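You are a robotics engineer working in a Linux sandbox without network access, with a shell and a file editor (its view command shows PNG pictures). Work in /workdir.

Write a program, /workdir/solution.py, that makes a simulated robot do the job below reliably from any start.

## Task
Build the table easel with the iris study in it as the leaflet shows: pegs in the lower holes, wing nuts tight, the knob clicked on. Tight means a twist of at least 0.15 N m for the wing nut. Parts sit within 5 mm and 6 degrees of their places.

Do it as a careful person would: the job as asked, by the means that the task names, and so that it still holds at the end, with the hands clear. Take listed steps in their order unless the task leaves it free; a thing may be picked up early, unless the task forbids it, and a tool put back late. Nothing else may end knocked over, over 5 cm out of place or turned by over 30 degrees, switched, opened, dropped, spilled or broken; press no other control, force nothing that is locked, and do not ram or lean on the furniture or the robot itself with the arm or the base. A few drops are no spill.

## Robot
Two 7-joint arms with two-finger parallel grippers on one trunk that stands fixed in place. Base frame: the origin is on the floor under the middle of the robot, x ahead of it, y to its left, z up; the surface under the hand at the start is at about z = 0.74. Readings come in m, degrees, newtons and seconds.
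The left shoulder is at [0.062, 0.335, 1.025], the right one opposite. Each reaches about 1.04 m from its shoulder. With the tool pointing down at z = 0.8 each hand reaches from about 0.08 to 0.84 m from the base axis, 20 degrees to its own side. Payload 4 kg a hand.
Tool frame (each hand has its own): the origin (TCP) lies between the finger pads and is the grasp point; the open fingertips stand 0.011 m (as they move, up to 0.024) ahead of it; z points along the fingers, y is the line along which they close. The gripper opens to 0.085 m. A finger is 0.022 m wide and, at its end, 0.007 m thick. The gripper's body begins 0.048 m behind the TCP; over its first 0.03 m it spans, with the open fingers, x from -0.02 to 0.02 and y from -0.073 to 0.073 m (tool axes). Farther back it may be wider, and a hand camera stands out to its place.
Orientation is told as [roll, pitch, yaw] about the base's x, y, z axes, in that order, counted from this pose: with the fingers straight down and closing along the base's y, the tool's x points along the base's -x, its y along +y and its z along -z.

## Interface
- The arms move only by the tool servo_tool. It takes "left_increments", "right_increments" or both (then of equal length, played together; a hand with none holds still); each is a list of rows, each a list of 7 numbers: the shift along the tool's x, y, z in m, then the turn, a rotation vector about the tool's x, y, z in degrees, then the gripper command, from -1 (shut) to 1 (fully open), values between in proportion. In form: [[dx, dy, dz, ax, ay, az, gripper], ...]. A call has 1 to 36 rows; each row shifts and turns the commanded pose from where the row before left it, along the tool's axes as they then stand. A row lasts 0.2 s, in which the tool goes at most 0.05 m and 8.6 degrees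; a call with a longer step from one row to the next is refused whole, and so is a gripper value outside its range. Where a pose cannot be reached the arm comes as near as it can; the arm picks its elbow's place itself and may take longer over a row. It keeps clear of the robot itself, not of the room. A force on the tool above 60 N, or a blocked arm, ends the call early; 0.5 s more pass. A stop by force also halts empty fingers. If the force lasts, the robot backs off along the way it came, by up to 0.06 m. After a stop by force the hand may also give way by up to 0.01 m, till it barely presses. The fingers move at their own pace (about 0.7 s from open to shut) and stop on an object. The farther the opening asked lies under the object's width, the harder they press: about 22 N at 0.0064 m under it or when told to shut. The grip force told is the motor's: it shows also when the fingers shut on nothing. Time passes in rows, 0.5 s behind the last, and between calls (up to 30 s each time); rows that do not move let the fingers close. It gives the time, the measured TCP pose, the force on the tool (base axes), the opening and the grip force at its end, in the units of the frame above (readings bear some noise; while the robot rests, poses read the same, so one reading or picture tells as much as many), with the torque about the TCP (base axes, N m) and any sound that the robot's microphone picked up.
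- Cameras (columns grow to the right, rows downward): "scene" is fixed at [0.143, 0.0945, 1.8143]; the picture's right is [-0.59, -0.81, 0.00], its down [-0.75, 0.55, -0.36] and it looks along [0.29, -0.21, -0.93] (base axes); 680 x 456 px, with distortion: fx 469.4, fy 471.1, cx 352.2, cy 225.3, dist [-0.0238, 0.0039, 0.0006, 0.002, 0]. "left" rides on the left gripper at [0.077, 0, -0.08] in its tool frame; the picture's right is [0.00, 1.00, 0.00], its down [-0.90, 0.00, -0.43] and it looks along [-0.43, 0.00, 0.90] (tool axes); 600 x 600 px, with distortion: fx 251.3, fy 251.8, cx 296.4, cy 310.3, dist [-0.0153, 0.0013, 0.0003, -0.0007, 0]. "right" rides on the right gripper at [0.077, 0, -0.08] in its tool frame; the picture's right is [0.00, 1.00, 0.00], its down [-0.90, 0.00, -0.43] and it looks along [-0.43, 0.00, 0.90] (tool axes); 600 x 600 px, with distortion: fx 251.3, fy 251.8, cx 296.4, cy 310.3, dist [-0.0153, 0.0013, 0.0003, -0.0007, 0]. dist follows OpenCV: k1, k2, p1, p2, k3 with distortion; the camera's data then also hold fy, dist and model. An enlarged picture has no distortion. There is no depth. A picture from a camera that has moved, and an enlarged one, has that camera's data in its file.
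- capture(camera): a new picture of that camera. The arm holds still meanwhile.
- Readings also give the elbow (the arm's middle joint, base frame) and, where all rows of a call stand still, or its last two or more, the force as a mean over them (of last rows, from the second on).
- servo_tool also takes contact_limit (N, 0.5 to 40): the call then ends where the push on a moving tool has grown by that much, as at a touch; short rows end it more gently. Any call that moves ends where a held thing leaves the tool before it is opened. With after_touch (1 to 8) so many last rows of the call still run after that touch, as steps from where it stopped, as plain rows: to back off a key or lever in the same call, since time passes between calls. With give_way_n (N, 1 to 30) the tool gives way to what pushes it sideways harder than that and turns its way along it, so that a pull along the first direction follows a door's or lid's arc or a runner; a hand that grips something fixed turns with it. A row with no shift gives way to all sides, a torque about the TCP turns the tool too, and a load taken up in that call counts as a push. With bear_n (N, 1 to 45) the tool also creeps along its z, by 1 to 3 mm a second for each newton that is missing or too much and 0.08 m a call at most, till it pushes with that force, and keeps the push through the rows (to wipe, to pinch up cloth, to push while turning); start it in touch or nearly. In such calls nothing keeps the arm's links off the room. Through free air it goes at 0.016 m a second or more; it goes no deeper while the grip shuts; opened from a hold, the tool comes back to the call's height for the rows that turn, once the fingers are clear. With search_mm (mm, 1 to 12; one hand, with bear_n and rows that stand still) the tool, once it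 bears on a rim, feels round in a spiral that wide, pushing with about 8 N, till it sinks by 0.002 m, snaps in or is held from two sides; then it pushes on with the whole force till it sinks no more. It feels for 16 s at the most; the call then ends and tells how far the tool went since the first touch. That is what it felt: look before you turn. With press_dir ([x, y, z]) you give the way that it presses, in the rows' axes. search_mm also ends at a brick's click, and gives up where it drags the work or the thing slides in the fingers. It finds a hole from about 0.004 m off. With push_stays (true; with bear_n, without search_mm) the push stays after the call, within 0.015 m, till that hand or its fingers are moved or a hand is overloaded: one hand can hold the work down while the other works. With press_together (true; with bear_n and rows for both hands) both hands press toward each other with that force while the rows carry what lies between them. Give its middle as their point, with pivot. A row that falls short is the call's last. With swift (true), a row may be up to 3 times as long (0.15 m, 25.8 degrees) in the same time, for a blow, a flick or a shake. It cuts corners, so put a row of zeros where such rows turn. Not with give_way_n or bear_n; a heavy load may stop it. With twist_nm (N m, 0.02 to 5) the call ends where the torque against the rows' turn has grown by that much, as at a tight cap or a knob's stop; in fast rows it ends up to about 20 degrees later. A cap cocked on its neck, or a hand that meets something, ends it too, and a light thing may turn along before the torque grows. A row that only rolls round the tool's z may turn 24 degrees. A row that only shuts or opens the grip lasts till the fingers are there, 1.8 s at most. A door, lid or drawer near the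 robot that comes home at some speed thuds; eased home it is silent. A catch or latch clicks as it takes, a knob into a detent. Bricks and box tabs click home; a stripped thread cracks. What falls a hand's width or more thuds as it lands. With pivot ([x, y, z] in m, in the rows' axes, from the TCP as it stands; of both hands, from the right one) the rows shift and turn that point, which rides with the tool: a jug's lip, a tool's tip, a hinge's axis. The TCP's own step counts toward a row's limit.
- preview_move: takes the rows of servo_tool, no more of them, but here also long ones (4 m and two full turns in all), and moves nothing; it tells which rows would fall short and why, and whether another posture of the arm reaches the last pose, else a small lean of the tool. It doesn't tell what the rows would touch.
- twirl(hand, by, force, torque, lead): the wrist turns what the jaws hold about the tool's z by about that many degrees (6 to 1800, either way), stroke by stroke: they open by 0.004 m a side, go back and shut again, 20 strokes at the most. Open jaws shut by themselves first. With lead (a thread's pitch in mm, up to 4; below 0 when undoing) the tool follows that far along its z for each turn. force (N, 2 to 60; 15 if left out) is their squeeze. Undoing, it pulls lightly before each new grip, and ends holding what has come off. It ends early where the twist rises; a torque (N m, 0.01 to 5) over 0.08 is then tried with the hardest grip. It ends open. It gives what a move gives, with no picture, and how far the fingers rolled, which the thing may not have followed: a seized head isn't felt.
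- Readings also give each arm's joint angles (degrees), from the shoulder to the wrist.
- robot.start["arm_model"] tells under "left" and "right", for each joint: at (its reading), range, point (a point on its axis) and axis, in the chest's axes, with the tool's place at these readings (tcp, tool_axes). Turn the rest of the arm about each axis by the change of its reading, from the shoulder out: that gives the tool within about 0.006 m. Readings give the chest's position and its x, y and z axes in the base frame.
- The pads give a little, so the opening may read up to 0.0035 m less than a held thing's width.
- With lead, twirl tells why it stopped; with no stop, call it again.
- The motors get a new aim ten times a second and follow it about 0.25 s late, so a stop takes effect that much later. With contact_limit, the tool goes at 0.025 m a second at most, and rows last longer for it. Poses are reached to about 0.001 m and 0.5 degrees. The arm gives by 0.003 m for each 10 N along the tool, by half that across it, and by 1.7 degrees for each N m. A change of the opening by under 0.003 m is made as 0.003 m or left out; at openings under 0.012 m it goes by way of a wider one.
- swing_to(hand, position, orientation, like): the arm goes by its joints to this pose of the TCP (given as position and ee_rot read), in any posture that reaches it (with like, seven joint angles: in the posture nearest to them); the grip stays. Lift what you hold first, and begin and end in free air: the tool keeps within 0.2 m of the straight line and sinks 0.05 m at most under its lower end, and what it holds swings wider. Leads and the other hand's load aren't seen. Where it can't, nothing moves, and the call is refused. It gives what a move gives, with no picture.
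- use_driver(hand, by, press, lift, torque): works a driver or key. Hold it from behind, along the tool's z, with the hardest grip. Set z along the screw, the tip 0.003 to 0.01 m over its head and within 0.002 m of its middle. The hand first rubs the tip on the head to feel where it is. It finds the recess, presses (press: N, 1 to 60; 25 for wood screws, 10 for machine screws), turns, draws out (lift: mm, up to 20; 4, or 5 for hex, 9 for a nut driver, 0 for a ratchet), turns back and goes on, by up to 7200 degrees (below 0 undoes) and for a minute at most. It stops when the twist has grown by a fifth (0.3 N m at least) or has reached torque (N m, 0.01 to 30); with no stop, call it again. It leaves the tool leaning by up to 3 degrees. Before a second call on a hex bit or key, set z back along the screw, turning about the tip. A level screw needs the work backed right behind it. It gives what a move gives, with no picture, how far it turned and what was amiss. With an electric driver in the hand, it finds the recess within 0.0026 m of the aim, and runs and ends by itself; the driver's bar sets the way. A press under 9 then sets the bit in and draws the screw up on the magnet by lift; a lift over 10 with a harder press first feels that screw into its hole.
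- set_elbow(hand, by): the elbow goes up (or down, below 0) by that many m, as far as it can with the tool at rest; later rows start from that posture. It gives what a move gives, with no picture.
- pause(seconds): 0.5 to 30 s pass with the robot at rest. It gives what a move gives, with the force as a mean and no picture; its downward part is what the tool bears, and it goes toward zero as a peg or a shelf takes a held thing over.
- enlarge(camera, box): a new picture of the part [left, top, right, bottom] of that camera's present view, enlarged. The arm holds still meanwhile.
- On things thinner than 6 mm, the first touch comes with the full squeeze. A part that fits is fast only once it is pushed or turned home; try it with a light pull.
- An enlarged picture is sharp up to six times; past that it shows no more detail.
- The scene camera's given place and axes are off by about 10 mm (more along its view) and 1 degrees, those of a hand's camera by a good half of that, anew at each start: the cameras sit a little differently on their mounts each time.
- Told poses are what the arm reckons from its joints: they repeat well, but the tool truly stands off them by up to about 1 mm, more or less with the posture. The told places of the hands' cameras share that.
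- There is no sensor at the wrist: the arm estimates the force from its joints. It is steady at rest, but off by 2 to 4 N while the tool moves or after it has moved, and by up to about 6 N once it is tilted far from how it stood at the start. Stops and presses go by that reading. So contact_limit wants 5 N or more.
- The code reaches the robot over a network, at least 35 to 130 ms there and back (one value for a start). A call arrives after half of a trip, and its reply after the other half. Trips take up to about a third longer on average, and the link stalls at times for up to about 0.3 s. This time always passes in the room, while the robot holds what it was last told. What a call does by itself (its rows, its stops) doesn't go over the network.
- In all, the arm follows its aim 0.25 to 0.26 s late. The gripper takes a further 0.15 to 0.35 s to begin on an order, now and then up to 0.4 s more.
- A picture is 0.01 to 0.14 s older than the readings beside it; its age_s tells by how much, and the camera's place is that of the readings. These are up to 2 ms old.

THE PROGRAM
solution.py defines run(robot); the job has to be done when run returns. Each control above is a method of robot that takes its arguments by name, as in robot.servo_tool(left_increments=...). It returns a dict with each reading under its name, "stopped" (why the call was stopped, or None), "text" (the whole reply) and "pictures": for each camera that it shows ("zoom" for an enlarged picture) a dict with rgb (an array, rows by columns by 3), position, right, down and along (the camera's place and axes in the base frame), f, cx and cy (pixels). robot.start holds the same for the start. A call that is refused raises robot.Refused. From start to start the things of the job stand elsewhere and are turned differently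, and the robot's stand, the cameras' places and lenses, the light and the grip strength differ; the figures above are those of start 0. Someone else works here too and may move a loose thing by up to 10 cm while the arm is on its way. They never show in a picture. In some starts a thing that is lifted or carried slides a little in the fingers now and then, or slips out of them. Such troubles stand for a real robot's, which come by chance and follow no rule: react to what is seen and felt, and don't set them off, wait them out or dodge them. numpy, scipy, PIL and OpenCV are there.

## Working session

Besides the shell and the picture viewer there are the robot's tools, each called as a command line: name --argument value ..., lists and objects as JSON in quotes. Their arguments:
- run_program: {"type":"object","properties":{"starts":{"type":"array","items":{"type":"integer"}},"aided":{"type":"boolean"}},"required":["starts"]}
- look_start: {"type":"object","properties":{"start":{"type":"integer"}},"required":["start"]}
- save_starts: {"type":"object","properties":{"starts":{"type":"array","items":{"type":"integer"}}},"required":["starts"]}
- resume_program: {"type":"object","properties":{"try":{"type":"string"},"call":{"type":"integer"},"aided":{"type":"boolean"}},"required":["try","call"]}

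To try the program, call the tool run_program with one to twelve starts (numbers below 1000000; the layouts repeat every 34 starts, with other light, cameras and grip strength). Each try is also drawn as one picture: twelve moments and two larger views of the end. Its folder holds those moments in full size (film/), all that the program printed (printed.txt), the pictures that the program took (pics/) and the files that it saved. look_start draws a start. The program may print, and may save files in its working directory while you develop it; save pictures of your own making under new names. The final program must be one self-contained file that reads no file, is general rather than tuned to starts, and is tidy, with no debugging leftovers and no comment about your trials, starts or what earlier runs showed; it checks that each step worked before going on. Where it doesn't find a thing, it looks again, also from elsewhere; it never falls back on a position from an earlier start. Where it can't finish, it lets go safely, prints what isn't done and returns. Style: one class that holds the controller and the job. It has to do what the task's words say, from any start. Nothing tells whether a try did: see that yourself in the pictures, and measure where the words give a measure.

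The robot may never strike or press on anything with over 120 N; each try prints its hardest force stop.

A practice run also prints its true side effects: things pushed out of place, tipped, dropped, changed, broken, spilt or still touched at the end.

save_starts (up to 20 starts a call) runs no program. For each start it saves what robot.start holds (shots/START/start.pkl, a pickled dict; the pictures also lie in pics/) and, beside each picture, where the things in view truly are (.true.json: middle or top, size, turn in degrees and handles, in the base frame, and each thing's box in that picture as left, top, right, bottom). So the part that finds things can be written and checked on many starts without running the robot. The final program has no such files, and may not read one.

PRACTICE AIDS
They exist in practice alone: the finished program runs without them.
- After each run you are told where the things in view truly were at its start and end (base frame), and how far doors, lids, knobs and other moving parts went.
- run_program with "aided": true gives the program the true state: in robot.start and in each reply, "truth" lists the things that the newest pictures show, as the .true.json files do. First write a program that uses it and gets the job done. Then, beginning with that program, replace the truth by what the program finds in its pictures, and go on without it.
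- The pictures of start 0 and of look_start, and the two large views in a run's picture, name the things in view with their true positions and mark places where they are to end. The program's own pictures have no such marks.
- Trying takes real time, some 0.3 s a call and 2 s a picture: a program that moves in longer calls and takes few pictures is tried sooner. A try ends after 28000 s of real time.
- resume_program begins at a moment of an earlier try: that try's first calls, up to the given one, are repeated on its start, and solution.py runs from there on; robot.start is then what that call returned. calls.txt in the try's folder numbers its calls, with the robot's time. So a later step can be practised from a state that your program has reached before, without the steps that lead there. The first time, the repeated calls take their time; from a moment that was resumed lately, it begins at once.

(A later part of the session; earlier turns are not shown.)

```bash
cd /workdir && cat src/r_survey.py src/p_look.py
```

```text
    # ------------------------------------------------------------ surveying the room

    def resting_place(self, hand):
        """A pose and posture beside the trunk in which the arm hides little of the table from the scene camera."""
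        side, choices = np.sign(hand.arm.shoulder[1]), []
        watched = apply(inverse(self.scene.pose), plane_grid(self.middle, 0.45, 0.03))
        for angle in (15, 40, 65, 90):
            place = hand.arm.shoulder + apply(turn('z', side * angle), (0.33, 0, 0.09))
            poses = np.array([pose_from_reading(place, (0, 0, side * (angle + yaw))) for yaw in (-30, 10, 50, 90)])
            joints = postures(hand.arm, poses)
            cost = strain(hand.arm, joints) + np.abs(np.nan_to_num(joints) - self.joints(hand)).max(2) / 300
            for i, k in zip(*np.unravel_index(np.argsort(cost, None)[:4], cost.shape)):
                if np.isfinite(cost[i, k]):
                    mask = silhouette(self.scene, as_blockers(self.arm_boxes(hand, joints[i, k]), 0.0))
                    hides = np.nanmean(look_up(self.scene, mask, watched))
                    choices.append(Record(pose=poses[i], joints=joints[i, k],
                                          cost=cost[i, k] + 12 * hides + abs(angle - 30) / 150))
        return min(choices, key=lambda choice: choice.cost)

    def park(self, hand):
        if apart(self.tool(hand), hand.rest.pose)[0] > 0.02:
            self.travel(hand, hand.rest.pose, hand.rest.joints)

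    def bring(self, hand, pose, joints):
        """Takes a hand to a pose over the table, with the other one out of the way."""
        self.park(self.other(hand))
        self.travel(hand, pose, joints)

    def read_room(self, view):
        """Finds the table's edges and the leaflet in a view; tells whether they showed well."""
        corner, lengths = table_corner(view, self.middle, np.arange(-60, 91))
        spots = plane_grid(self.middle, 0.7, 0.01).reshape(-1, 3)
        local = apply(inverse(corner), spots)
        yaws = heading(corner[:3, 0]) - 90 + np.arange(-36, 37, 2.0)
        board, score = best_places(view, tone_map(view, 'paper') / 0.25, board_outline(),
                                   spots[(local[:, 0] > 0.25) & (local[:, 1] < -0.1)], yaws, 1)[0]
        depth = apply(inverse(corner), board[:3, 3])[0] + 0.19
        self.table = Record(pose=corner, depth=depth)
        self.fixtures['leaflet'] = np.concatenate([placed(block(440, (-8, 30), (-10, 310))[None], board @ BOARD_LEAN)[0],
                                                   placed(block(440, (60, 260), (0, 100))[None], board)[0]])
        self.fixtures['wall'] = placed(block((0, 500), 3000, (-700, 1500))[None], corner @ shift(depth))[0]
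        return lengths[0] > 0.25 and lengths[1] > 0.1 and score > 0.5

    def stuff(self, view, tone, without=None):
        """The map of a view that shows where there is such stuff, with the things that are known blanked out."""
        if tone not in view.maps:
            view.maps[tone] = foreground(view, tone, as_blockers(self.fixtures['leaflet'], -0.005), self.height)
        covered = silhouette(view, as_blockers(self.fixtures.get('rack', ()), -0.002))
        for part in self.parts:
            if part is not without and part.pose is not None:
                if view.maps.get(id(part), [None])[0] is not part.pose:
                    view.maps[id(part)] = part.pose, silhouette(view, [(part.sort.form.solids, part.pose, -0.001)])
                covered |= view.maps[id(part)][1]
        return np.where(covered, np.nan, view.maps[tone])

    def guesses(self, view, name, any_way):
        """Yields the poses in which the outline of a kind of part shows on the table in a view."""
        sort = KINDS[name]
        stuff, points = self.stuff(view, sort.tone), plane_grid(self.middle, 0.75, 0.003)
        for rest in sort.rests if any_way else sort.rests[:1]:
            rest = moved(rest, RACK_FLOOR * UP) if name == 'study' and rest[2, 2] > 0.9 else rest
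            outline = outline_of(sort, rest)
            tops = apply(inverse(view.pose), points + outline.points[:, :2, 2].max() * UP)
            spots = points[ndimage.binary_dilation(look_up(view, stuff, tops) > 0.4, iterations=4)]
            spots = spots[self.within(spots) > 0]
            pace = np.clip(np.degrees(0.007 / np.ptp(outline.points[..., :2], axis=(0, 1)).max()), 2, 15)
            yaws = np.arange(0, 360 if sort.small else 180, pace)
            for place, score in best_places(view, stuff, outline, spots, yaws, 6) if len(spots) else ():
                if score > 0.35:
                    yield place @ rest
                    yield flipped(sort, place @ rest)

    def rated(self, name, pose, views, sag=0.0, without=None):
        """A part fitted to the views from this pose on, with a mark up to 1 for how well it shows in the best two."""
        sort = KINDS[name]
        guess = Record(name=name, sort=sort, pose=pose)
        spread = (3, 3, sag, 0, 0, min(0.4 / np.ptp(sort.form.bounds, axis=1).max(), 12))
        rolls = bool(name == 'nut' and abs(pose[2, 2]) < 0.2)
        groups = [([guess], shift(*self.centre(guess)), spread)] + [([guess], pose, (0, 0, 0, 0, 0, 15))] * rolls
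        result = self.adjust(views, groups, 0.005, without=without)
        guess.pose, marks = result.poses[id(guess)], []
        outline = outline_of(sort, guess.pose)
        for view, (count, share) in zip(views, result.support):
            contrast, sight = stands_out(view, self.stuff(view, sort.tone, without), outline)
            if count > 8 and sight > 0.45:
                marks.append(0.6 * share + 0.4 * contrast - 0.3 * max(0.8 - sight, 0))
        guess.mark, guess.sighted = float(np.mean(sorted(marks)[-2:] or [0])), bool(marks)
        guess.share, guess.score = result.share, result.score
        guess.pose = unrolled(guess.pose, pose) if rolls else guess.pose
        sight = self.centre(guess) - views[0].pose[:3, 3]
        guess.pose = moved(guess.pose, sight * (pose[2, 3] - guess.pose[2, 3]) / sight[2])
        return guess

    def likeliest(self, part, views, sag=0.0):
        """Of the ways in which a part may lie within its outline, the one that the views bear out best."""
        first = self.rated(part.name, part.pose, views, sag, part)
        for offset in np.array([(1, 0, 0), (0, 1, 0), (-1, 0, 0), (0, -1, 0)]) * 0.004 if first.share < 0.8 else ():
            other = self.rated(part.name, moved(part.pose, offset), views, sag, part)
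            first = other if other.score > first.score + 2 + 0.1 * abs(first.score) else first
        guesses = [first] + [self.rated(part.name, pose, views, sag, part) for pose in lookalikes(part.sort, first.pose)[1:]]
        for guess in guesses:
            if part.name == 'study':
                guess.score = 10 * sum(painted(view, guess.pose) for view in views)
            elif part.name == 'upright':
                guess.score += 20 * sum(bored(view, guess.pose) for view in views)
            elif guess.pose[2, :3] @ part.sort.rests[0][2, :3] < -0.9:
                guess.score -= 0.2 * abs(guess.score)
            guess.expected = guess is first
        return max(guesses, key=lambda guess: guess.score + guess.expected * (3 + 0.1 * abs(guess.score)))

    def detect(self, view, views, least, any_way=False, sag=0.0):
        """Looks in a view for the parts that are missing, the large ones first, and takes those that the views bear out."""
        for small in (False, True):
            names = {part.name for part in self.missing() if part.sort.small == small}
            found = [self.rated(name, pose, [view], sag) for name in sorted(names) for pose in self.guesses(view, name, any_way)]
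            found = [self.rated(guess.name, guess.pose, views, sag) for guess in found if guess.mark > least - 0.12]
            for guess, (name, place) in itertools.product(found, self.mirages):
                guess.mark -= 0.1 * (guess.name == name and np.linalg.norm(self.centre(guess) - place) < 0.008)
            for guess in sorted(found, key=lambda guess: -guess.mark):
                part = next((part for part in self.missing() if part.name == guess.name), None)
                taken = np.concatenate([hull_at(each.sort, each.pose) for each in self.parts
                                        if each.pose is not None] + [self.fixtures['leaflet']])
                if part and guess.mark > least and clearance(placed(guess.sort.form.hull, guess.pose), taken)[0] > -0.003:
                    part.pose, part.last = guess.pose, None
                    part.pose = self.likeliest(part, views, sag).pose
                    if part.name == 'study' and part.pose[2, 2] > 0.9:
                        self.fixtures['rack'] = placed(RACK[None], part.pose)[0]

    def find_room(self):
        """Looks till the table's edges and the leaflet show well, and returns the view that shows them."""
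        for hand in (None, None, *self.hands):
            spot = hand and self.viewpoint([hand], self.middle, 0.5, (), (20, 40))
            if spot:
                self.bring(hand, spot.pose, spot.joints)
            view = self.picture(hand)
            if self.read_room(view):
                return view
        raise Trouble('the table and the leaflet cannot be made out')

    def survey(self):
        """Finds the table, the leaflet and the parts, and how the cameras sit on their mounts."""
        self.fixtures['unseen'] = placed(block((250, 1500), 3000, (0, 940))[None], np.eye(4))[0]
        for hand in self.hands:
            hand.rest = self.resting_place(hand)
        for hand in self.hands:
            self.park(hand)
        overview = self.find_room()
        self.fixtures['unseen'] = placed(block((250, 1500), 3000, (0, 880))[None], np.eye(4))[0]
        tiles = [self.picture(None, apply(self.table.pose @ shift(0.22, y), corners(block(480, 420, (0, 50)))))
                 for y in (-0.17, -0.42, -0.67)]
        views = []
        for hand in self.hands:
            out = (self.middle - hand.arm.shoulder) * (1, 1, 0)
            point = self.middle - unit(out) * max(np.linalg.norm(out) - 0.58, 0)
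            views += self.look_around([hand], point, 0.33, ((0, 20), (0, 20), (40,)))
        for view in views:
            if sum(not part.sort.small for part in self.loose()) < 4:
                self.detect(view, [view], 0.7, sag=8)
        if sum(not part.sort.small for part in self.loose()) < 3:
            raise Trouble('too few parts are in sight')
        self.calibrate(views + tiles, True)
        for part in self.loose():
            self.lose(part)
        self.fixtures.pop('rack', None)
        overview.pose = overview.told @ (overview.hand.mount if overview.hand else self.scene_mount)
        self.read_room(overview)
        for least, view in itertools.product((0.75, 0.65), tiles + views):
            self.detect(view, views + tiles, least)
        self.calibrate(views + tiles, False)
        self.search()
        del self.fixtures['unseen']

    def outlooks(self, near):
        """Yields views from one place after another, first of the table round a point and then of all the rest."""
        for hand in self.hands:
            if apart(self.tool(hand), hand.rest.pose)[0] > 0.02:
                yield self.picture(hand)
        for hand in self.hands:
            self.park(hand)
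        yield self.picture(None, near + corners(block(400, 400, (0, 50))))
        yield from self.look_around(self.hands, near, 0.3, ((0, 20), (20, 40)))
        points = apply(self.table.pose, [(x, y, 0) for x in (0.12, 0.36) for y in np.arange(-0.12, -1.0, -0.22)])
        points = sorted(points, key=lambda point: np.linalg.norm(point - near))
        for hand in self.hands:
            self.park(hand)
        for point in points:
            yield self.picture(None, point + corners(block(340, 340, (0, 50))))
        for point in points:
            yield from self.look_around(self.hands, point, 0.3)

    def search(self):
        """Looks for the missing parts, in whatever way they may lie."""
        if not self.missing():
            return
        near = next((part.last for part in self.missing() if part.last is not None), self.middle)
        views = []
        for view in self.outlooks(np.array([*near[:2], self.height])):
            views = [view, *views[:3]]
            self.detect(view, views, 0.72 if len(views) < 4 else 0.66, any_way=True)
            if not self.missing():
                return
        self.mirages = []
        for part in self.missing():
            part.last = None

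    def verify(self, view, parts, least):
        """Takes the loose parts that a view should show and doesn't for lost, and measures those seen from close by."""
        for part in parts:
            guess = self.rated(part.name, part.pose, [view], without=part)
            if guess.sighted and guess.mark < least:
                self.lose(part)
            elif view.hand and (guess.mark > 0.65 or not guess.sighted and guess.share > 0.7):
                part.pose = guess.pose

    def look_over(self, hand, part):
        """Measures a lying part and its neighbours from close by; tells whether it lies the way it was thought to."""
        view = self.picture(hand, apply(part.pose, corners(part.sort.form.bounds + (-0.025, 0.025))))
        near = [each for each in self.loose() if each is not part
                and clearance(hull_at(each.sort, each.pose)[None], hull_at(part.sort, part.pose))[0] < 0.04]
        guess = self.likeliest(part, [view])
        if (guess.mark if guess.sighted else guess.share) < 0.5:
            self.disbelieve(part)
            raise Trouble(f'the {part.name} is not where it was')
        part.pose = guess.pose
        self.verify(view, near, 0.35)
        return guess.expected

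    def glance(self):
        """Makes sure with the scene camera that nobody has moved a loose part."""
        parts = self.loose()
        points = np.concatenate([apply(part.pose, corners(part.sort.form.bounds)) for part in parts])
        self.verify(self.picture(None, points), parts, 0.3)
        if len(self.loose()) < len(parts):
            raise Trouble('a part is not where it was')

    # ------------------------------------------------------------ measuring in pictures

    def picture(self, hand, points=None, margin=12):
        """A new view from a hand's camera (from the scene camera for no hand), enlarged round the points."""
        lens = hand.lens if hand else self.scene
        mount = hand.mount if hand else self.scene_mount
        lens.pose = (self.tool(hand) @ hand.camera if hand else lens.told) @ mount
        size = lens.size
        if points is not None:
            uv = np.clip(project(lens, points), 0, size - 1)
            share = float(np.clip(((np.ptp(uv, axis=0) + 2 * margin) / size).max(), 1 / 5, 1))
        if points is None or share > 0.9:
            view = make_view(self.call('capture', camera=lens.camera)['pictures'][lens.camera], lens.camera)
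        else:
            low = np.clip((uv.min(0) + uv.max(0) - share * size) / 2, 0, size * (1 - share))
            box = np.concatenate([low, low + share * size]).astype(int).tolist()
            view = make_view(self.call('enlarge', camera=lens.camera, box=box)['pictures']['zoom'], lens.camera)
        view.hand, view.pose = hand, view.told @ mount
        if hand:
            hand.pictures += 1
            hand.camera = between(hand.camera, inverse(self.tool(hand)) @ view.told, 1 / hand.pictures)
            view.tool = view.told @ inverse(hand.camera)
        view.blockers = [(CHEST[None], np.eye(4), 0.0)]
        for each in self.hands:
            boxes = hand_boxes(float(self.reading(each, 'opening')))
            view.blockers += ([(boxes[:9], self.tool(each), 0.0)] if each is hand
                              else as_blockers(self.arm_boxes(each), -0.008))
        return view

    def adjust(self, views, groups, reach, shown=None, cover=None, without=None):
        """Fits groups of parts to the views; each group is (parts, pivot, spreads in mm and degrees).

        The result tells the new poses, and for each part how many samples were in sight and matched.
        reach is how far off, in metres, the parts may appear at first.
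        """
        parts = list({id(part): part for members, _, _ in groups for part in members}.values())
        spreads = np.array([spread for _, _, spread in groups], float) * ([MM] * 3 + [np.pi / 180] * 3)
        free, starts = spreads > 0, [view.pose for view in views]
        pivots = [(pivot, inverse(pivot)) for _, pivot, _ in groups]
        poses = {}

        def arrange(numbers):
            sixes = np.zeros(spreads.shape)
            sixes[free] = numbers
            poses.update({id(part): part.pose for part in parts})
            for (members, _, _), (pivot, back), six in zip(groups[::-1], pivots[::-1], sixes[::-1]):
                motion = pivot @ nudge(six) @ back
                poses.update({id(part): motion @ poses[id(part)] for part in members})
            return [(part, view, start, part.sort.form, poses[id(part)]) for view, start in zip(views, starts)
                    for part in shown or parts]

        def others(part, _):
            return [(each.sort.form.solids, poses.get(id(each), each.pose), -0.0004) for each in self.parts
                    if each is not part and each is not without and each.pose is not None
                    and np.linalg.norm(each.pose[:3, 3] - part.pose[:3, 3]) < 0.35]

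        near = np.median([np.linalg.norm(apply(p.pose, p.sort.form.middle) - starts[0][:3, 3]) for p in shown or parts])
        widest = float(np.clip(reach * views[0].f / near, 3, 30))
        reaches = [r for r in (widest, widest / 2, widest / 4) if r > 3] + [3, 2]
        result = fit(arrange, spreads[free] if cover is None else cover + np.diag(spreads[free] ** 2), reaches, others)
        sights = arrange(result.numbers)
        result.poses = {key: rigid(pose) for key, pose in poses.items()}
        result.score = result.count * (result.share - 0.4)
        result.seen = {id(part): (0, 0.0) for part in parts}
        for (part, *_), (count, share) in zip(sights, result.support):
            before = result.seen[id(part)]
            result.seen[id(part)] = (before[0] + count, (before[0] * before[1] + count * share) / max(before[0] + count, 1))
        return result

    def accept(self, result):
        """Takes over the poses that a fit has found."""
        for part in self.parts:
            part.pose = result.poses.get(id(part), part.pose)
        if self.done:
            self.site = self.parts[0].pose

    def refit(self, views, parts, pivot, spread, starts, reach):
        """Fits a rigid group of parts from where it is thought to be and from other starts, and keeps what fits best."""
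        homes, best = [part.pose for part in parts], None
        for start in [np.eye(4), *starts]:
            for part, home in zip(parts, homes):
                part.pose = pivot @ start @ inverse(pivot) @ home
            result = self.adjust(views, [(parts, pivot @ start, spread)], reach)
            if best is None or result.score > best.score + 3 + 0.1 * abs(best.score):
                best = result
        self.accept(best)
        return best

    def find_easel(self, view, point):
        """Fits the easel to a view; it may have been shoved a little, or turned about a point."""
        starts = [start for side in (-1, 1) for start in (shift(x=0.005 * side), shift(y=0.005 * side), turn('z', 3 * side))]
        result = self.refit([view], self.built(), frame(self.site[:3, :3], point), (3, 3, 1, 0, 0, 2), starts, 0.005)
        if result.count > 40 and result.share < 0.4:
            raise Trouble('the easel is not where it was')
```

```bash
cd /workdir && cat src/d_parts.py
```

```text
# ---------------------------------------------------------------- the parts

def pair(make):
    """What make gives for the left and for the right side, in one list."""
    return [thing for side in (-1, 1) for thing in make(side)]


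def bores(radius, height):
    return pair(lambda s: ring((70 * s, 0, 0), 2, radius, -1, True) + ring((70 * s, 0, height), 2, radius, 1, True))


def slot(floor=-1):
    return block(25, 11, (floor, 60))


def kind(form, tone, rests, grips, turns=1, heavy=False):
    """A kind of part.

    rests names the axes that may point up as it lies loose, the usual one first. grips lists the
    closing axis and the block between the pads, with 'round' where they touch it along a line only.
    Turned about its z by a turns-th of a circle, it is the same.
    """
    ups = {'z': np.eye(4), '-z': turn('x', 180), 'y': turn('x', 90), '-y': turn('x', -90),
           'x': turn('y', -90), '-x': turn('y', 90)}
    lying = []
    for name in rests.split():
        outline = apply(ups[name], corners(form.bounds))
        lying.append(shift(*-outline.mean(0)[:2], -outline[:, 2].min()) @ ups[name])
    return Record(form=form, tone=tone, rests=lying, layings=[(rest, np.eye(4)) for rest in lying], grips=grips,
                  heavy=heavy, grasps=None,
                  small=np.ptp(form.bounds, axis=1).max() < 0.04,
                  alike=np.array([turn('z', 360 * i / turns) for i in range(turns)]))


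WING = [(6.5, 1.65), (11.9, 4.1), (16.8, 12.9), (15.9, 17.8), (11.3, 17.8), (6.2, 10.1)]
KINDS = {
    'sole': kind(shape([block(210, 50, (0, 28))],
                       [slot(8)] + pair(lambda s: [block((70 * s - 15.5, 70 * s + 15.5), 60, (12, 40))])),
                 'dark', 'z -z y', [('y', block(100, 50, (0, 28))), ('z', block(100, 50, (0, 28)))], 2, heavy=True),
    'foot': kind(shape([block(30, (-85, 75), (0, 20)), block(30, 72, (0, 52))],
                       [block(40, 51, (-1, 12)), block(19, 19, (-1, 60))], [(0, -66, 20, 32.5, 4)],
                       ring((0, -66, 33.5), 2, 3.3, 1) + ring((0, -66, 20), 2, 4, 1, convex=False), fillet=0.6),
                 'light', 'z x -x -z', [('x', block(30, 72, (12, 52))), ('y', block(30, 72, (20, 52)))]),
    'upright': kind(shape([block(18, 18, (0, 178))], [], [(0, 0, 178, 201, 3)],
                          pair(lambda s: ring((0, 9 * s, 58), 1, 4.4, s, True) + ring((0, 9 * s, 86), 1, 4.4, s, True))
                          + ring((0, 0, 201), 2, 2, 1), fillet=0.3),
                    'light', '-y x', [('x', block(18, 18, (0, 178))), ('y', block(18, 18, (0, 178)))], 2),
    'peg': kind(shape(rods=[(0, 0, 0, 19, 7), (0, 0, -16, 0, 4)], extra=[block(4, 4, (-17, 20))],
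                      lines=ring((0, 0, 0), 2, 7, -1) + ring((0, 0, 20), 2, 6, 1) + ring((0, 0, -17), 2, 3, -1)),
                'dark', 'y -z', [('x', block(14, 14, (0, 19)), 'round')], 12),
    'trough': kind(shape([block(176, 34, (0, 16))], [block(116, 24, (5, 30))], lines=bores(4.6, 16), fillet=0.3),
                   'light', 'z -z y', [('y', block(176, 34, (0, 16))), ('z', block(176, 34, (0, 16)))], 2),
    'ledge': kind(shape([block(190, (-40, 18), (0, 16))], [slot(), block(108, (-28, -14.4), (5, 30))]
                        + pair(lambda s: [block((70 * s - 9.5, 70 * s + 9.5), 19, 60)]), fillet=0.3),
                  'light', 'z -z y -y', [('y', block(190, (-40, 18), (0, 16))), ('z', block(190, (-40, 18), (0, 16)))]),
    'rail': kind(shape([block(176, 28.5, (0, 12))], [slot()], lines=bores(3.87, 12), fillet=0.3),
                 'light', 'z y', [('y', block(176, 28.5, (0, 12))), ('z', block(176, 28.5, (0, 12)))], 2),
    'nut': kind(shape(rods=[(0, 0, 0, 9.15, 6.5)],
                      extra=pair(lambda s: [block(sorted((6.5 * s, 12.8 * s)), 2.5, (3, 12)),
                                            block(sorted((10.2 * s, 16.9 * s)), 2.5, (9, 17.8))]),
                      lines=ring((0, 0, 0), 2, 6.5, -1) + ring((0, 0, 9.15), 2, 6.5, 1)
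                      + pair(lambda s: plate([(s * x, z) for x, z in WING][::s], 2.5))),
                'brass', 'y z', [], 2),
    'mast': kind(shape([block(24, 10, (0, 248))], [], [(0, 0, 248, 257, 3)], ring((0, 0, 257), 2, 2.5, 1), fillet=0.7),
                 'light', 'x y', [('y', block(24, 10, (0, 248))), ('x', block(24, 10, (0, 248)))], 2),
    'study': kind(shape([block(100, 12, (0, 147))], fillet=0.3),
                  'paper', 'z -y y x -x', [('y', block(100, 12, (121, 147)))]),
    'clamp': kind(shape([block(52, (-35, 12), (0, 18))], [block(25.5, 11.5, 60), block(60, (-28.6, -13.5), (-1, 5))],
                        fillet=0.7),
                  'light', 'z -z y -y x -x', [('x', block(52, (-35, 12), (0, 18))), ('y', block(52, (-35, 12), (0, 18))),
                                              ('z', block(52, (-35, 12), (0, 18)))]),
    'knob': kind(shape(rods=[(0, 0, 0, 13, 11)], extra=[block(8, 8, (0, 16))],
                       lines=ring((0, 0, 0), 2, 11, -1), contours=ring((0, 0, 13), 2, 11, 1)),
                 'dark', 'z -z y', [('x', block(22, 22, (0, 13)), 'round')], 12),
}
FINGER_ROOM = 0.007
WEAK = 3.5

# Let go on its side, a wing nut may tip onto its wings. From a lean it rights itself on its base.
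NUT_PITCH = 31
KINDS['nut'].rests.append(KINDS['nut'].rests[0] @ about((0, -0.0065, 0.00915), turn('x', NUT_PITCH)))
KINDS['nut'].layings = [(KINDS['nut'].rests[1], about((0, -0.0065 * side, 0), turn('x', 32 * side)))
                        for side in (0, 1, -1)] + KINDS['nut'].layings[:1]


def block_pinches(sort):
    """Yields the pinches of a part's grips: the pose of the fingertips' middle, the width and the cost."""
    for name, box, *touch in sort.grips:
        closing = 'xyz'.index(name)
        short, long = sorted({0, 1, 2} - {closing}, key=lambda a: box[a, 1] - box[a, 0])
        if touch:
            short, long = 1 - closing, 2
        size = box[:, 1] - box[:, 0]
        spots = np.tile(box.mean(1), (int(size[long] / 0.002) + 1, 1 if touch else int(size[short] / 0.002) + 1, 1))
        spots[..., long] += np.linspace(-0.48, 0.48, spots.shape[0])[:, None] * size[long]
        spots[..., short] += 0 if touch else np.linspace(-0.45, 0.45, spots.shape[1]) * size[short]
        spots = spots.reshape(-1, 3)
        full = min(len(spots), 11 if touch else 110)
        pace, brim = np.clip(size[long] / 8, 0.0015, 0.012), 0.003 if touch else 1e-9
        for angle in np.radians(np.arange(0, 360, 15)):
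            z = np.cos(angle) * np.eye(3)[long] + np.sin(angle) * np.eye(3)[short]
            rotation = np.stack([np.cross(np.eye(3)[closing], z), np.eye(3)[closing], z], 1)
            depths = [np.sign(z[short]) * (size[short] / 2 - spare - 0.011 * abs(z[long]))
                      for spare in (0.0022, 0.006, 0.013, 0.022)] if abs(z[short]) > 0.01 else [0.0]
            for depth, along in itertools.product(depths, np.arange(-size[long] / 2 - 0.006, size[long] / 2 + 0.01, pace)):
                tip = box.mean(1) + depth * np.eye(3)[short] + along * np.eye(3)[long]
                seen = (spots - tip) @ rotation
                held = np.clip(np.min([0.011 - np.abs(seen[:, 0]), -seen[:, 2], seen[:, 2] + 0.034], 0) / brim, 0, 1)
                if held.sum() >= (3.5 if touch else 0.45 * min(full, 60)):
                    lever = np.linalg.norm(np.delete(held @ spots / held.sum() - sort.form.middle, closing))
                    yield (frame(rotation, tip), size[closing],
                           2 * (1 - min(held.sum() / full, 1)) + (lever / (0.012 if sort.heavy else 0.09)) ** 2)


def corner_pinches(mouth, gap):
    """Yields the leaning pinches that dip a corner of the pads into a gap, with its mouth's y along the closing."""
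    for lean in np.radians([30, 45, 60, -30, -45, -60]):
        depth = min((gap - 0.0032) * abs(np.sin(2 * lean)) / 2, 0.0058)
        yield (mouth @ shift(-depth / np.tan(2 * lean), 0, -depth) @ turn('y', -np.degrees(lean))
               @ shift(0.011 * np.sign(lean)) @ frame(FINGERS_DOWN))


def wall_pinches(x, y, z, gap, width):
    """Yields the pinches, lengthwise, from a gap in a part's top; they serve where a plain one is out of reach."""
    for side in (-1, 1):
        for pinch in corner_pinches(shift(side * x * MM, y * MM, z * MM) @ turn('z', 90), gap * MM):
            yield pinch, width * MM, WEAK


def nut_pinches():
    """Yields the pinches of a wing nut: its boss from above or by its faces, and its wing tips."""
    yield frame(FINGERS_DOWN, (0, 0, 0.0027)), 0.013, 0.0
    for side in (0, 180):
        tips = turn('z', side) @ frame([[0, 1, 0], [0, 0, -1], [-1, 0, 0]], (0, 0, 0.0135))
        for (pitch, depth, cost), lean in itertools.product(((0, 0.0056, 0), (NUT_PITCH, 0.0024, 1.5)), range(-60, 61, 15)):
            margin = depth / (np.cos(np.radians(lean)) + abs(np.sin(np.radians(lean))))
            yield (tips @ turn('y', lean - pitch) @ shift(np.sign(lean) * (0.011 - margin), 0, margin), 0.034,
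                   cost + abs(lean) / 25)
        for pinch in corner_pinches(turn('z', side) @ shift(0, 0.00125, 0.0046) @ turn('x', -90), 0.0118):
            yield pinch, 0.0092, WEAK


def grasps_of(sort):
    """All the ways to pinch a kind of part: tool poses in its frame, widths, the hand's boxes and costs."""
    if sort.grasps is not None:
        return sort.grasps
    special = {'nut': nut_pinches(), 'ledge': wall_pinches(74.5, -21.2, 16, 13.6, 41),
               'sole': wall_pinches(33.5, 0, 28, 11, 42)}
    pinches = [*block_pinches(sort), *(pinch for name in special if KINDS[name] is sort for pinch in special[name])]
    found = [(pinch @ shift(0, 0, -fingertip(width)) @ turn('z', flip), width, cost)
             for pinch, width, cost in pinches for flip in (0, 180)]
    tools, widths, costs = map(np.array, zip(*found))
    boxes = np.array([hand_boxes(w, FINGER_ROOM) for w in np.unique(widths)])[np.unique(widths, return_inverse=True)[1]]
    fine = (costs < 4) & (clearance(placed(boxes, tools), placed(sort.form.body, np.eye(4))[0], 0.001) > -0.0003)
    fine = np.nonzero(fine)[0][np.argsort(costs[fine], kind='stable')]
    copies = sort.alike[:max(len(sort.alike) // 2, 1)]
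    index = np.repeat(fine, len(copies))
    sort.grasps = Record(tool=(copies @ tools[fine, None]).reshape(-1, 4, 4), width=widths[index],
                         boxes=boxes[index], cost=costs[index])
    return sort.grasps


def step(name, seat, mates, leads, sights=(), stands=np.eye(4), slack=5.0):
    """A step of the leaflet, in the sole's frame and in mm.

    mates are the earlier steps whose parts take this one, each with the point where it enters. leads
    are the offsets that the part passes, counted back from its seat; sights its points that have to be seen.
    Within the slack of its seat, nothing is left that the part could catch on.
    """
    return Record(name=name, seat=shift(*np.array(seat) * MM) @ stands, leads=np.array(leads) * MM, slack=slack * MM,
                  mates=[(number, np.array(point) * MM) for number, point in mates], sights=np.array(sights) * MM)


SIDES = ((0, -70), (1, 70))
LEAFLET = (
    [step('sole', (0, 0, 0), [], [(0, 0, 70)])]
    + [step('foot', (x, 0, 0), [(0, (x, 0, 28))], [(0, 0, 22), (0, 0, 50)]) for _, x in SIDES]
    + [step('upright', (x, 0, 12), [(1 + i, (x, 0, 52))], [(0, 0, 46), (0, 0, 66)], [(0, 0, 0), (0, 0, -20)])
       for i, x in SIDES]
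    + [step('peg', (x, -9, 70), [(3 + i, (x, -9, 70))], [(0, -23, 0), (0, -45, 0)], [(0, 0, -25)], turn('x', 90), 2.5)
       for i, x in SIDES]
    + [step('trough', (0, -66, 20), [(1 + i, (x, -66, 33)) for i, x in SIDES], [(0, 0, 19), (0, -15, 45)]),
       step('ledge', (0, 0, 77), [(3 + i, (x, 0, 190)) for i, x in SIDES], [(0, 0, 142), (0, 0, 162)]),
       step('rail', (0, 0, 190), [(3 + i, (x, 0, 213)) for i, x in SIDES], [(0, 0, 29), (0, 0, 49)])]
    + [step('nut', (x, 0, 207.8), [(3 + i, (x, 0, 213))], [(0, 0, 12), (0, 0, 35)], slack=2.6) for i, x in SIDES]
    + [step('mast', (0, 0, 8), [(9, (0, 0, 202))], [(0, 0, 200), (0, 0, 220)], [(0, 0, 0), (0, 0, -20)]),
       step('study', (0, -21.2, 82), [(8, (0, -21.2, 93))], [(0, 0, 17), (0, -40, 35)]),
       step('clamp', (0, 0, 224), [(12, (0, 0, 256))], [(0, 0, 47), (0, 0, 67)], slack=2.6),
       step('knob', (0, 0, 256), [(12, (0, 0, 265))], [(0, 0, 15), (0, 0, 35)])])
STUDY = 13
PEG_CHECKS = (12, 16)

# How far a part may be off its seat: along x, y and z in mm, and about them in degrees.
PLAY = {'sole': (1.5, 1.5, 0.8, 0.15, 0.15, 0.6), 'foot': (0.35, 0.35, 0.05, 0, 0, 0.5),
        'upright': (0.5, 0.5, 0.1, 0.4, 0.4, 1.5), 'peg': (1, 1, 1, 0, 0, 0), 'trough': (0.7, 0.7, 0.2, 0, 0, 0.4),
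        'ledge': (1, 1, 0.5, 0.7, 0.4, 0.5), 'rail': (1.5, 1.5, 0.2, 0.3, 0.2, 0.6), 'nut': (1, 1, 0.5, 0, 0, 5),
        'mast': (0.5, 0.5, 0.1, 0.3, 0.3, 2), 'study': (3, 0.6, 0.5, 1, 0.3, 0.6), 'clamp': (1.5, 1.5, 1, 2, 1, 1.5),
        'knob': (1.5, 1.5, 1, 0, 0, 0)}
```

```bash
cd /workdir; grep -n "^def \|^[A-Z_]* =" src/a_geom.py src/b_arm.py src/c_vision.py src/e_find.py; sed -n '/^def track/,/^def /p;/^def by_joints/,/^def /p;/^def strain/,/^def /p;/^def hand_boxes/,/^def /p' src/b_arm.py; sed -n '/^def lookalikes/,/^def /p' src/e_find.py; cat dev/sub.py
```

```text
src/a_geom.py:16:MM = 0.001
src/a_geom.py:17:UP = np.array([0.0, 0.0, 1.0])
src/a_geom.py:22:def unit(v):
src/a_geom.py:27:def frame(rotation=None, position=(0, 0, 0)):
src/a_geom.py:35:def shift(x=0.0, y=0.0, z=0.0):
src/a_geom.py:39:def turn(axis, angle):
src/a_geom.py:44:def nudge(six):
src/a_geom.py:49:def inverse(pose):
src/a_geom.py:53:def rigid(pose):
src/a_geom.py:58:def apply(pose, points):
src/a_geom.py:62:def rotation_vector(rotation):
src/a_geom.py:66:def apart(a, b):
src/a_geom.py:72:def between(a, b, share):
src/a_geom.py:77:def moved(pose, offset):
src/a_geom.py:81:def about(point, motion):
src/a_geom.py:86:def heading(v):
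src/a_geom.py:90:def unrolled(pose, like):
src/a_geom.py:95:FINGERS_DOWN = np.diag([-1.0, 1.0, -1.0])
src/a_geom.py:98:def pose_from_reading(position, angles):
src/a_geom.py:102:def angles_of(pose):
src/a_geom.py:112:def block(x, y, z):
src/a_geom.py:117:def carve(blocks, cuts):
src/a_geom.py:157:def ring(centre, axis, radius, cap, hole=False, convex=True, sides=32):
src/a_geom.py:167:def plate(outline, thickness):
src/a_geom.py:178:def shape(blocks=(), cuts=(), rods=(), lines=(), extra=(), fillet=0.0, contours=()):
src/a_geom.py:198:def corners(box):
src/b_arm.py:5:def spins(axis, angles):
src/b_arm.py:12:def make_arm(model, chest):
src/b_arm.py:27:def forward(arm, joints):
src/b_arm.py:41:ARM_ROLLS = np.arange(-120.0, 121.0, 20.0)
src/b_arm.py:44:def postures(arm, poses, rolls=ARM_ROLLS):
src/b_arm.py:66:def strain(arm, joints):
src/b_arm.py:80:def track(arm, joints, poses):
src/b_arm.py:102:def straight(start, end, pace=0.04, spin=7.5):
src/b_arm.py:109:def by_joints(arm, start, end):
src/b_arm.py:122:def fingertip(opening):
src/b_arm.py:127:def hand_boxes(opening, wider=0.0):
src/b_arm.py:143:def placed(boxes, poses):
src/b_arm.py:153:def hull_at(sort, pose):
src/b_arm.py:157:def grown(boxes, by):
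src/b_arm.py:163:def as_blockers(boxes, slack):
src/b_arm.py:168:def link_boxes(arm, joints):
src/b_arm.py:182:def clearance(movers, fixed, far=0.05):
src/b_arm.py:201:def lowest(movers):
src/c_vision.py:5:def make_view(picture, camera):
src/c_vision.py:19:def pixels(view, seen):
src/c_vision.py:24:def project(view, points):
src/c_vision.py:28:def on_plane(view, uv, height):
src/c_vision.py:34:def hidden(points, eye, boxes, slack):
src/c_vision.py:46:def edge_table(form, eye):
src/c_vision.py:69:def edge_samples(view, form, pose, others=(), gap=7.0):
src/c_vision.py:97:def slopes(view):
src/c_vision.py:106:def edge_profiles(view, samples, reach):
src/c_vision.py:120:def edge_matches(view, samples, reach, keep=3):
src/c_vision.py:131:def fit(arrange, spread, reaches, others, start=None):
src/e_find.py:5:TONES = {'light': 0.15, 'dark': -0.3, 'brass': 0.0, 'paper': 0.8}
src/e_find.py:6:BOARD = shape([block(420, (0, 3), (0, 297))])
src/e_find.py:7:BOARD_LEAN = turn('x', -30)
src/e_find.py:10:def silhouette(view, things):
src/e_find.py:22:def tone_map(view, tone, covered=()):
src/e_find.py:29:def foreground(view, tone, covered, height):
src/e_find.py:38:def look_up(view, image, seen):
src/e_find.py:46:def probes(points, sides):
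src/e_find.py:55:def outline_of(sort, pose):
src/e_find.py:77:def flipped(sort, pose):
src/e_find.py:83:def lookalikes(sort, pose):
src/e_find.py:94:def bored(view, pose):
src/e_find.py:108:def painted(view, pose):
src/e_find.py:122:def board_outline():
src/e_find.py:133:def contrasts(values):
src/e_find.py:139:def stands_out(view, stuff, outline):
src/e_find.py:146:def best_places(view, stuff, outline, spots, yaws, count):
src/e_find.py:170:def plane_grid(middle, radius, pace):
src/e_find.py:176:def table_corner(view, middle, yaws, pace=0.005):
def strain(arm, joints):
    """What a posture costs: little with the elbow up and the joints far from their ends, infinite beyond them."""
    q = np.nan_to_num(joints)
    room = np.minimum(q - arm.range[:, 0], arm.range[:, 1] - q)
    swing, lift = (np.radians(q[..., i] * arm.signs[i]) for i in (0, 1))
    inward = -arm.lengths[0] * np.sin(lift) * np.sin(swing) * np.sign(arm.shoulder[1])
    cost = ((np.maximum(25 - room, 0) / 20) ** 2).sum(-1) + (np.maximum(35 - q[..., 3], 0) / 20) ** 2
    cost += (np.maximum(25 - np.abs(q[..., 5]), 0) / 15) ** 2 + (np.maximum(15 - np.abs(q[..., 1]), 0) / 15) ** 2
    cost += (q[..., 2] / 110) ** 2 + 0.3 * (q[..., 5] < 0) + (np.maximum(inward - 0.22, 0) / 0.1) ** 2
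    cost += (np.maximum(0.08 - arm.lengths[0] * np.cos(lift), 0) / 0.1) ** 2
    usable = np.isfinite(joints).all(-1) & (room > 4).all(-1) & (q[..., 3] > 12) & (np.abs(q[..., 0]) < 130)
    return np.where(usable, cost, np.inf)


def track(arm, joints, poses):
def track(arm, joints, poses):
    """The joint angles along the poses when the joints move as little as they can; None where they can't follow."""
    path = []
    for pose in poses:
        for _ in range(8):
            tools = forward(arm, joints + np.vstack([np.zeros(7), 0.01 * np.eye(7)]))[0]
            tools = np.concatenate([tools, pose[None]])
            spin = tools[1:, :3, :3] @ tools[0, :3, :3].T
            change = np.hstack([tools[1:, :3, 3] - tools[0, :3, 3],
                                0.15 * (spin[:, [2, 0, 1], [1, 2, 0]] - spin[:, [1, 2, 0], [2, 0, 1]])])
            if np.linalg.norm(change[7]) < 0.001:
                break
            slope = change[:7].T / 0.01
            joints = joints + slope.T @ np.linalg.solve(slope @ slope.T + 2e-8 * np.eye(6), change[7])
        else:
            return None
        if (joints < arm.range[:, 0] + 2).any() or (joints > arm.range[:, 1] - 2).any():
            return None
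        path.append(joints)


def straight(start, end, pace=0.04, spin=7.5):
def by_joints(arm, start, end):
    """Joint angles on the straight way between two postures, so close that the tool takes one row for each."""
    tools = forward(arm, np.linspace(start, end, 41))[0]
    cosines = (np.einsum('nij,nij->n', tools[1:, :3, :3], tools[:-1, :3, :3]) - 1) / 2
    rows = np.maximum(np.linalg.norm(np.diff(tools[:, :3, 3], axis=0), axis=1) / 0.045,
                      np.degrees(np.arccos(np.clip(cosines, -1, 1))) / 8)
    rows = np.cumsum(np.append(0, np.maximum(rows, np.abs(end - start).max() / 40 / 12) + 1e-6))
    shares = np.interp(np.linspace(0, rows[-1], int(rows[-1]) + 2)[1:], rows, np.linspace(0, 1, 41))
    return start + shares[:, None] * (end - start)


# ---------------------------------------------------------------- keeping clear

def fingertip(opening):
def hand_boxes(opening, wider=0.0):
    """The hand in its tool frame: the pads, the fingers' backs, knuckles and links, the body, camera and wrist.

    The fingers' boxes also hold them when they are opened so much wider.
    """
    inner, outer = opening / 2 / MM, (opening + wider) / 2 / MM
    tip, root = fingertip(opening) / MM, fingertip(opening + wider) / MM - 38
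    finger = [(22, (inner, outer + 7), (root, tip)), (17, (inner + 7, outer + 14), (root, tip - 6)),
              (40, (inner + 1, outer + 34), (root - 20, tip - 38)),
              (40, (min(inner + 1, 20), 71 + outer / 7), (-93, -39))]
    return np.array([block(x, sorted((side * y[0], side * y[1])), z) for x, y, z in finger for side in (-1, 1)]
                    + [block(46, 88, (-104, -45)), block(82, 82, (-255, -98)), block((-59, -30), 40, (-126, -80)),
                       block((60, 105), 40, (-122, -76)), block((35, 70), 18, (-132, -98)),
                       block((30, 83), 96, (-177, -133)), block(110, 110, (-365, -255))])


def placed(boxes, poses):
def lookalikes(sort, pose):
    """The pose of a lying part, and the others with much the same outline: rolled, turned over or end for end."""
    rests, poses = sorted(sort.rests, key=lambda rest: -rest[2, :3] @ pose[2, :3]), []
    for rest in rests:
        facing, other = rest[2, :3] @ rests[0][2, :3], pose @ inverse(rests[0]) @ rest
        for each in [other] * bool(facing > 0.75) if sort.small else [other, flipped(sort, other)] * bool(abs(facing) > 0.75):
            if all(apart(each @ alike, known)[1] > 10 for known in poses for alike in sort.alike):
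                poses.append(each)
    return poses + [each @ turn('z', 90) for each in poses if sort is KINDS['upright']]


def bored(view, pose):
def sub(f,a,b,n=1):
    f='/workdir/'+f; s=open(f).read(); assert s.count(a)>=1,(f,a[:80]); s=s.replace(a,b) if n==0 else s.replace(a,b,n); open(f,'w').write(s)
def method(f,name,new):
    """replaces a def (method or function) by new text"""
    import re
    f='/workdir/'+f; s=open(f).read()
    m=re.search(r'^( *)(@staticmethod\n *)?def '+name+r'\(',s,re.M); assert m,name
    ind=len(m.group(1)); rest=s[m.end():]
    e=re.search(r'\n\n+(?= {0,%d}\S)'%ind,rest); end=m.end()+(e.start()+1 if e else len(rest))
    s=s[:m.start()]+new.strip('\n')+'\n'+s[end:]; open(f,'w').write(s)
```

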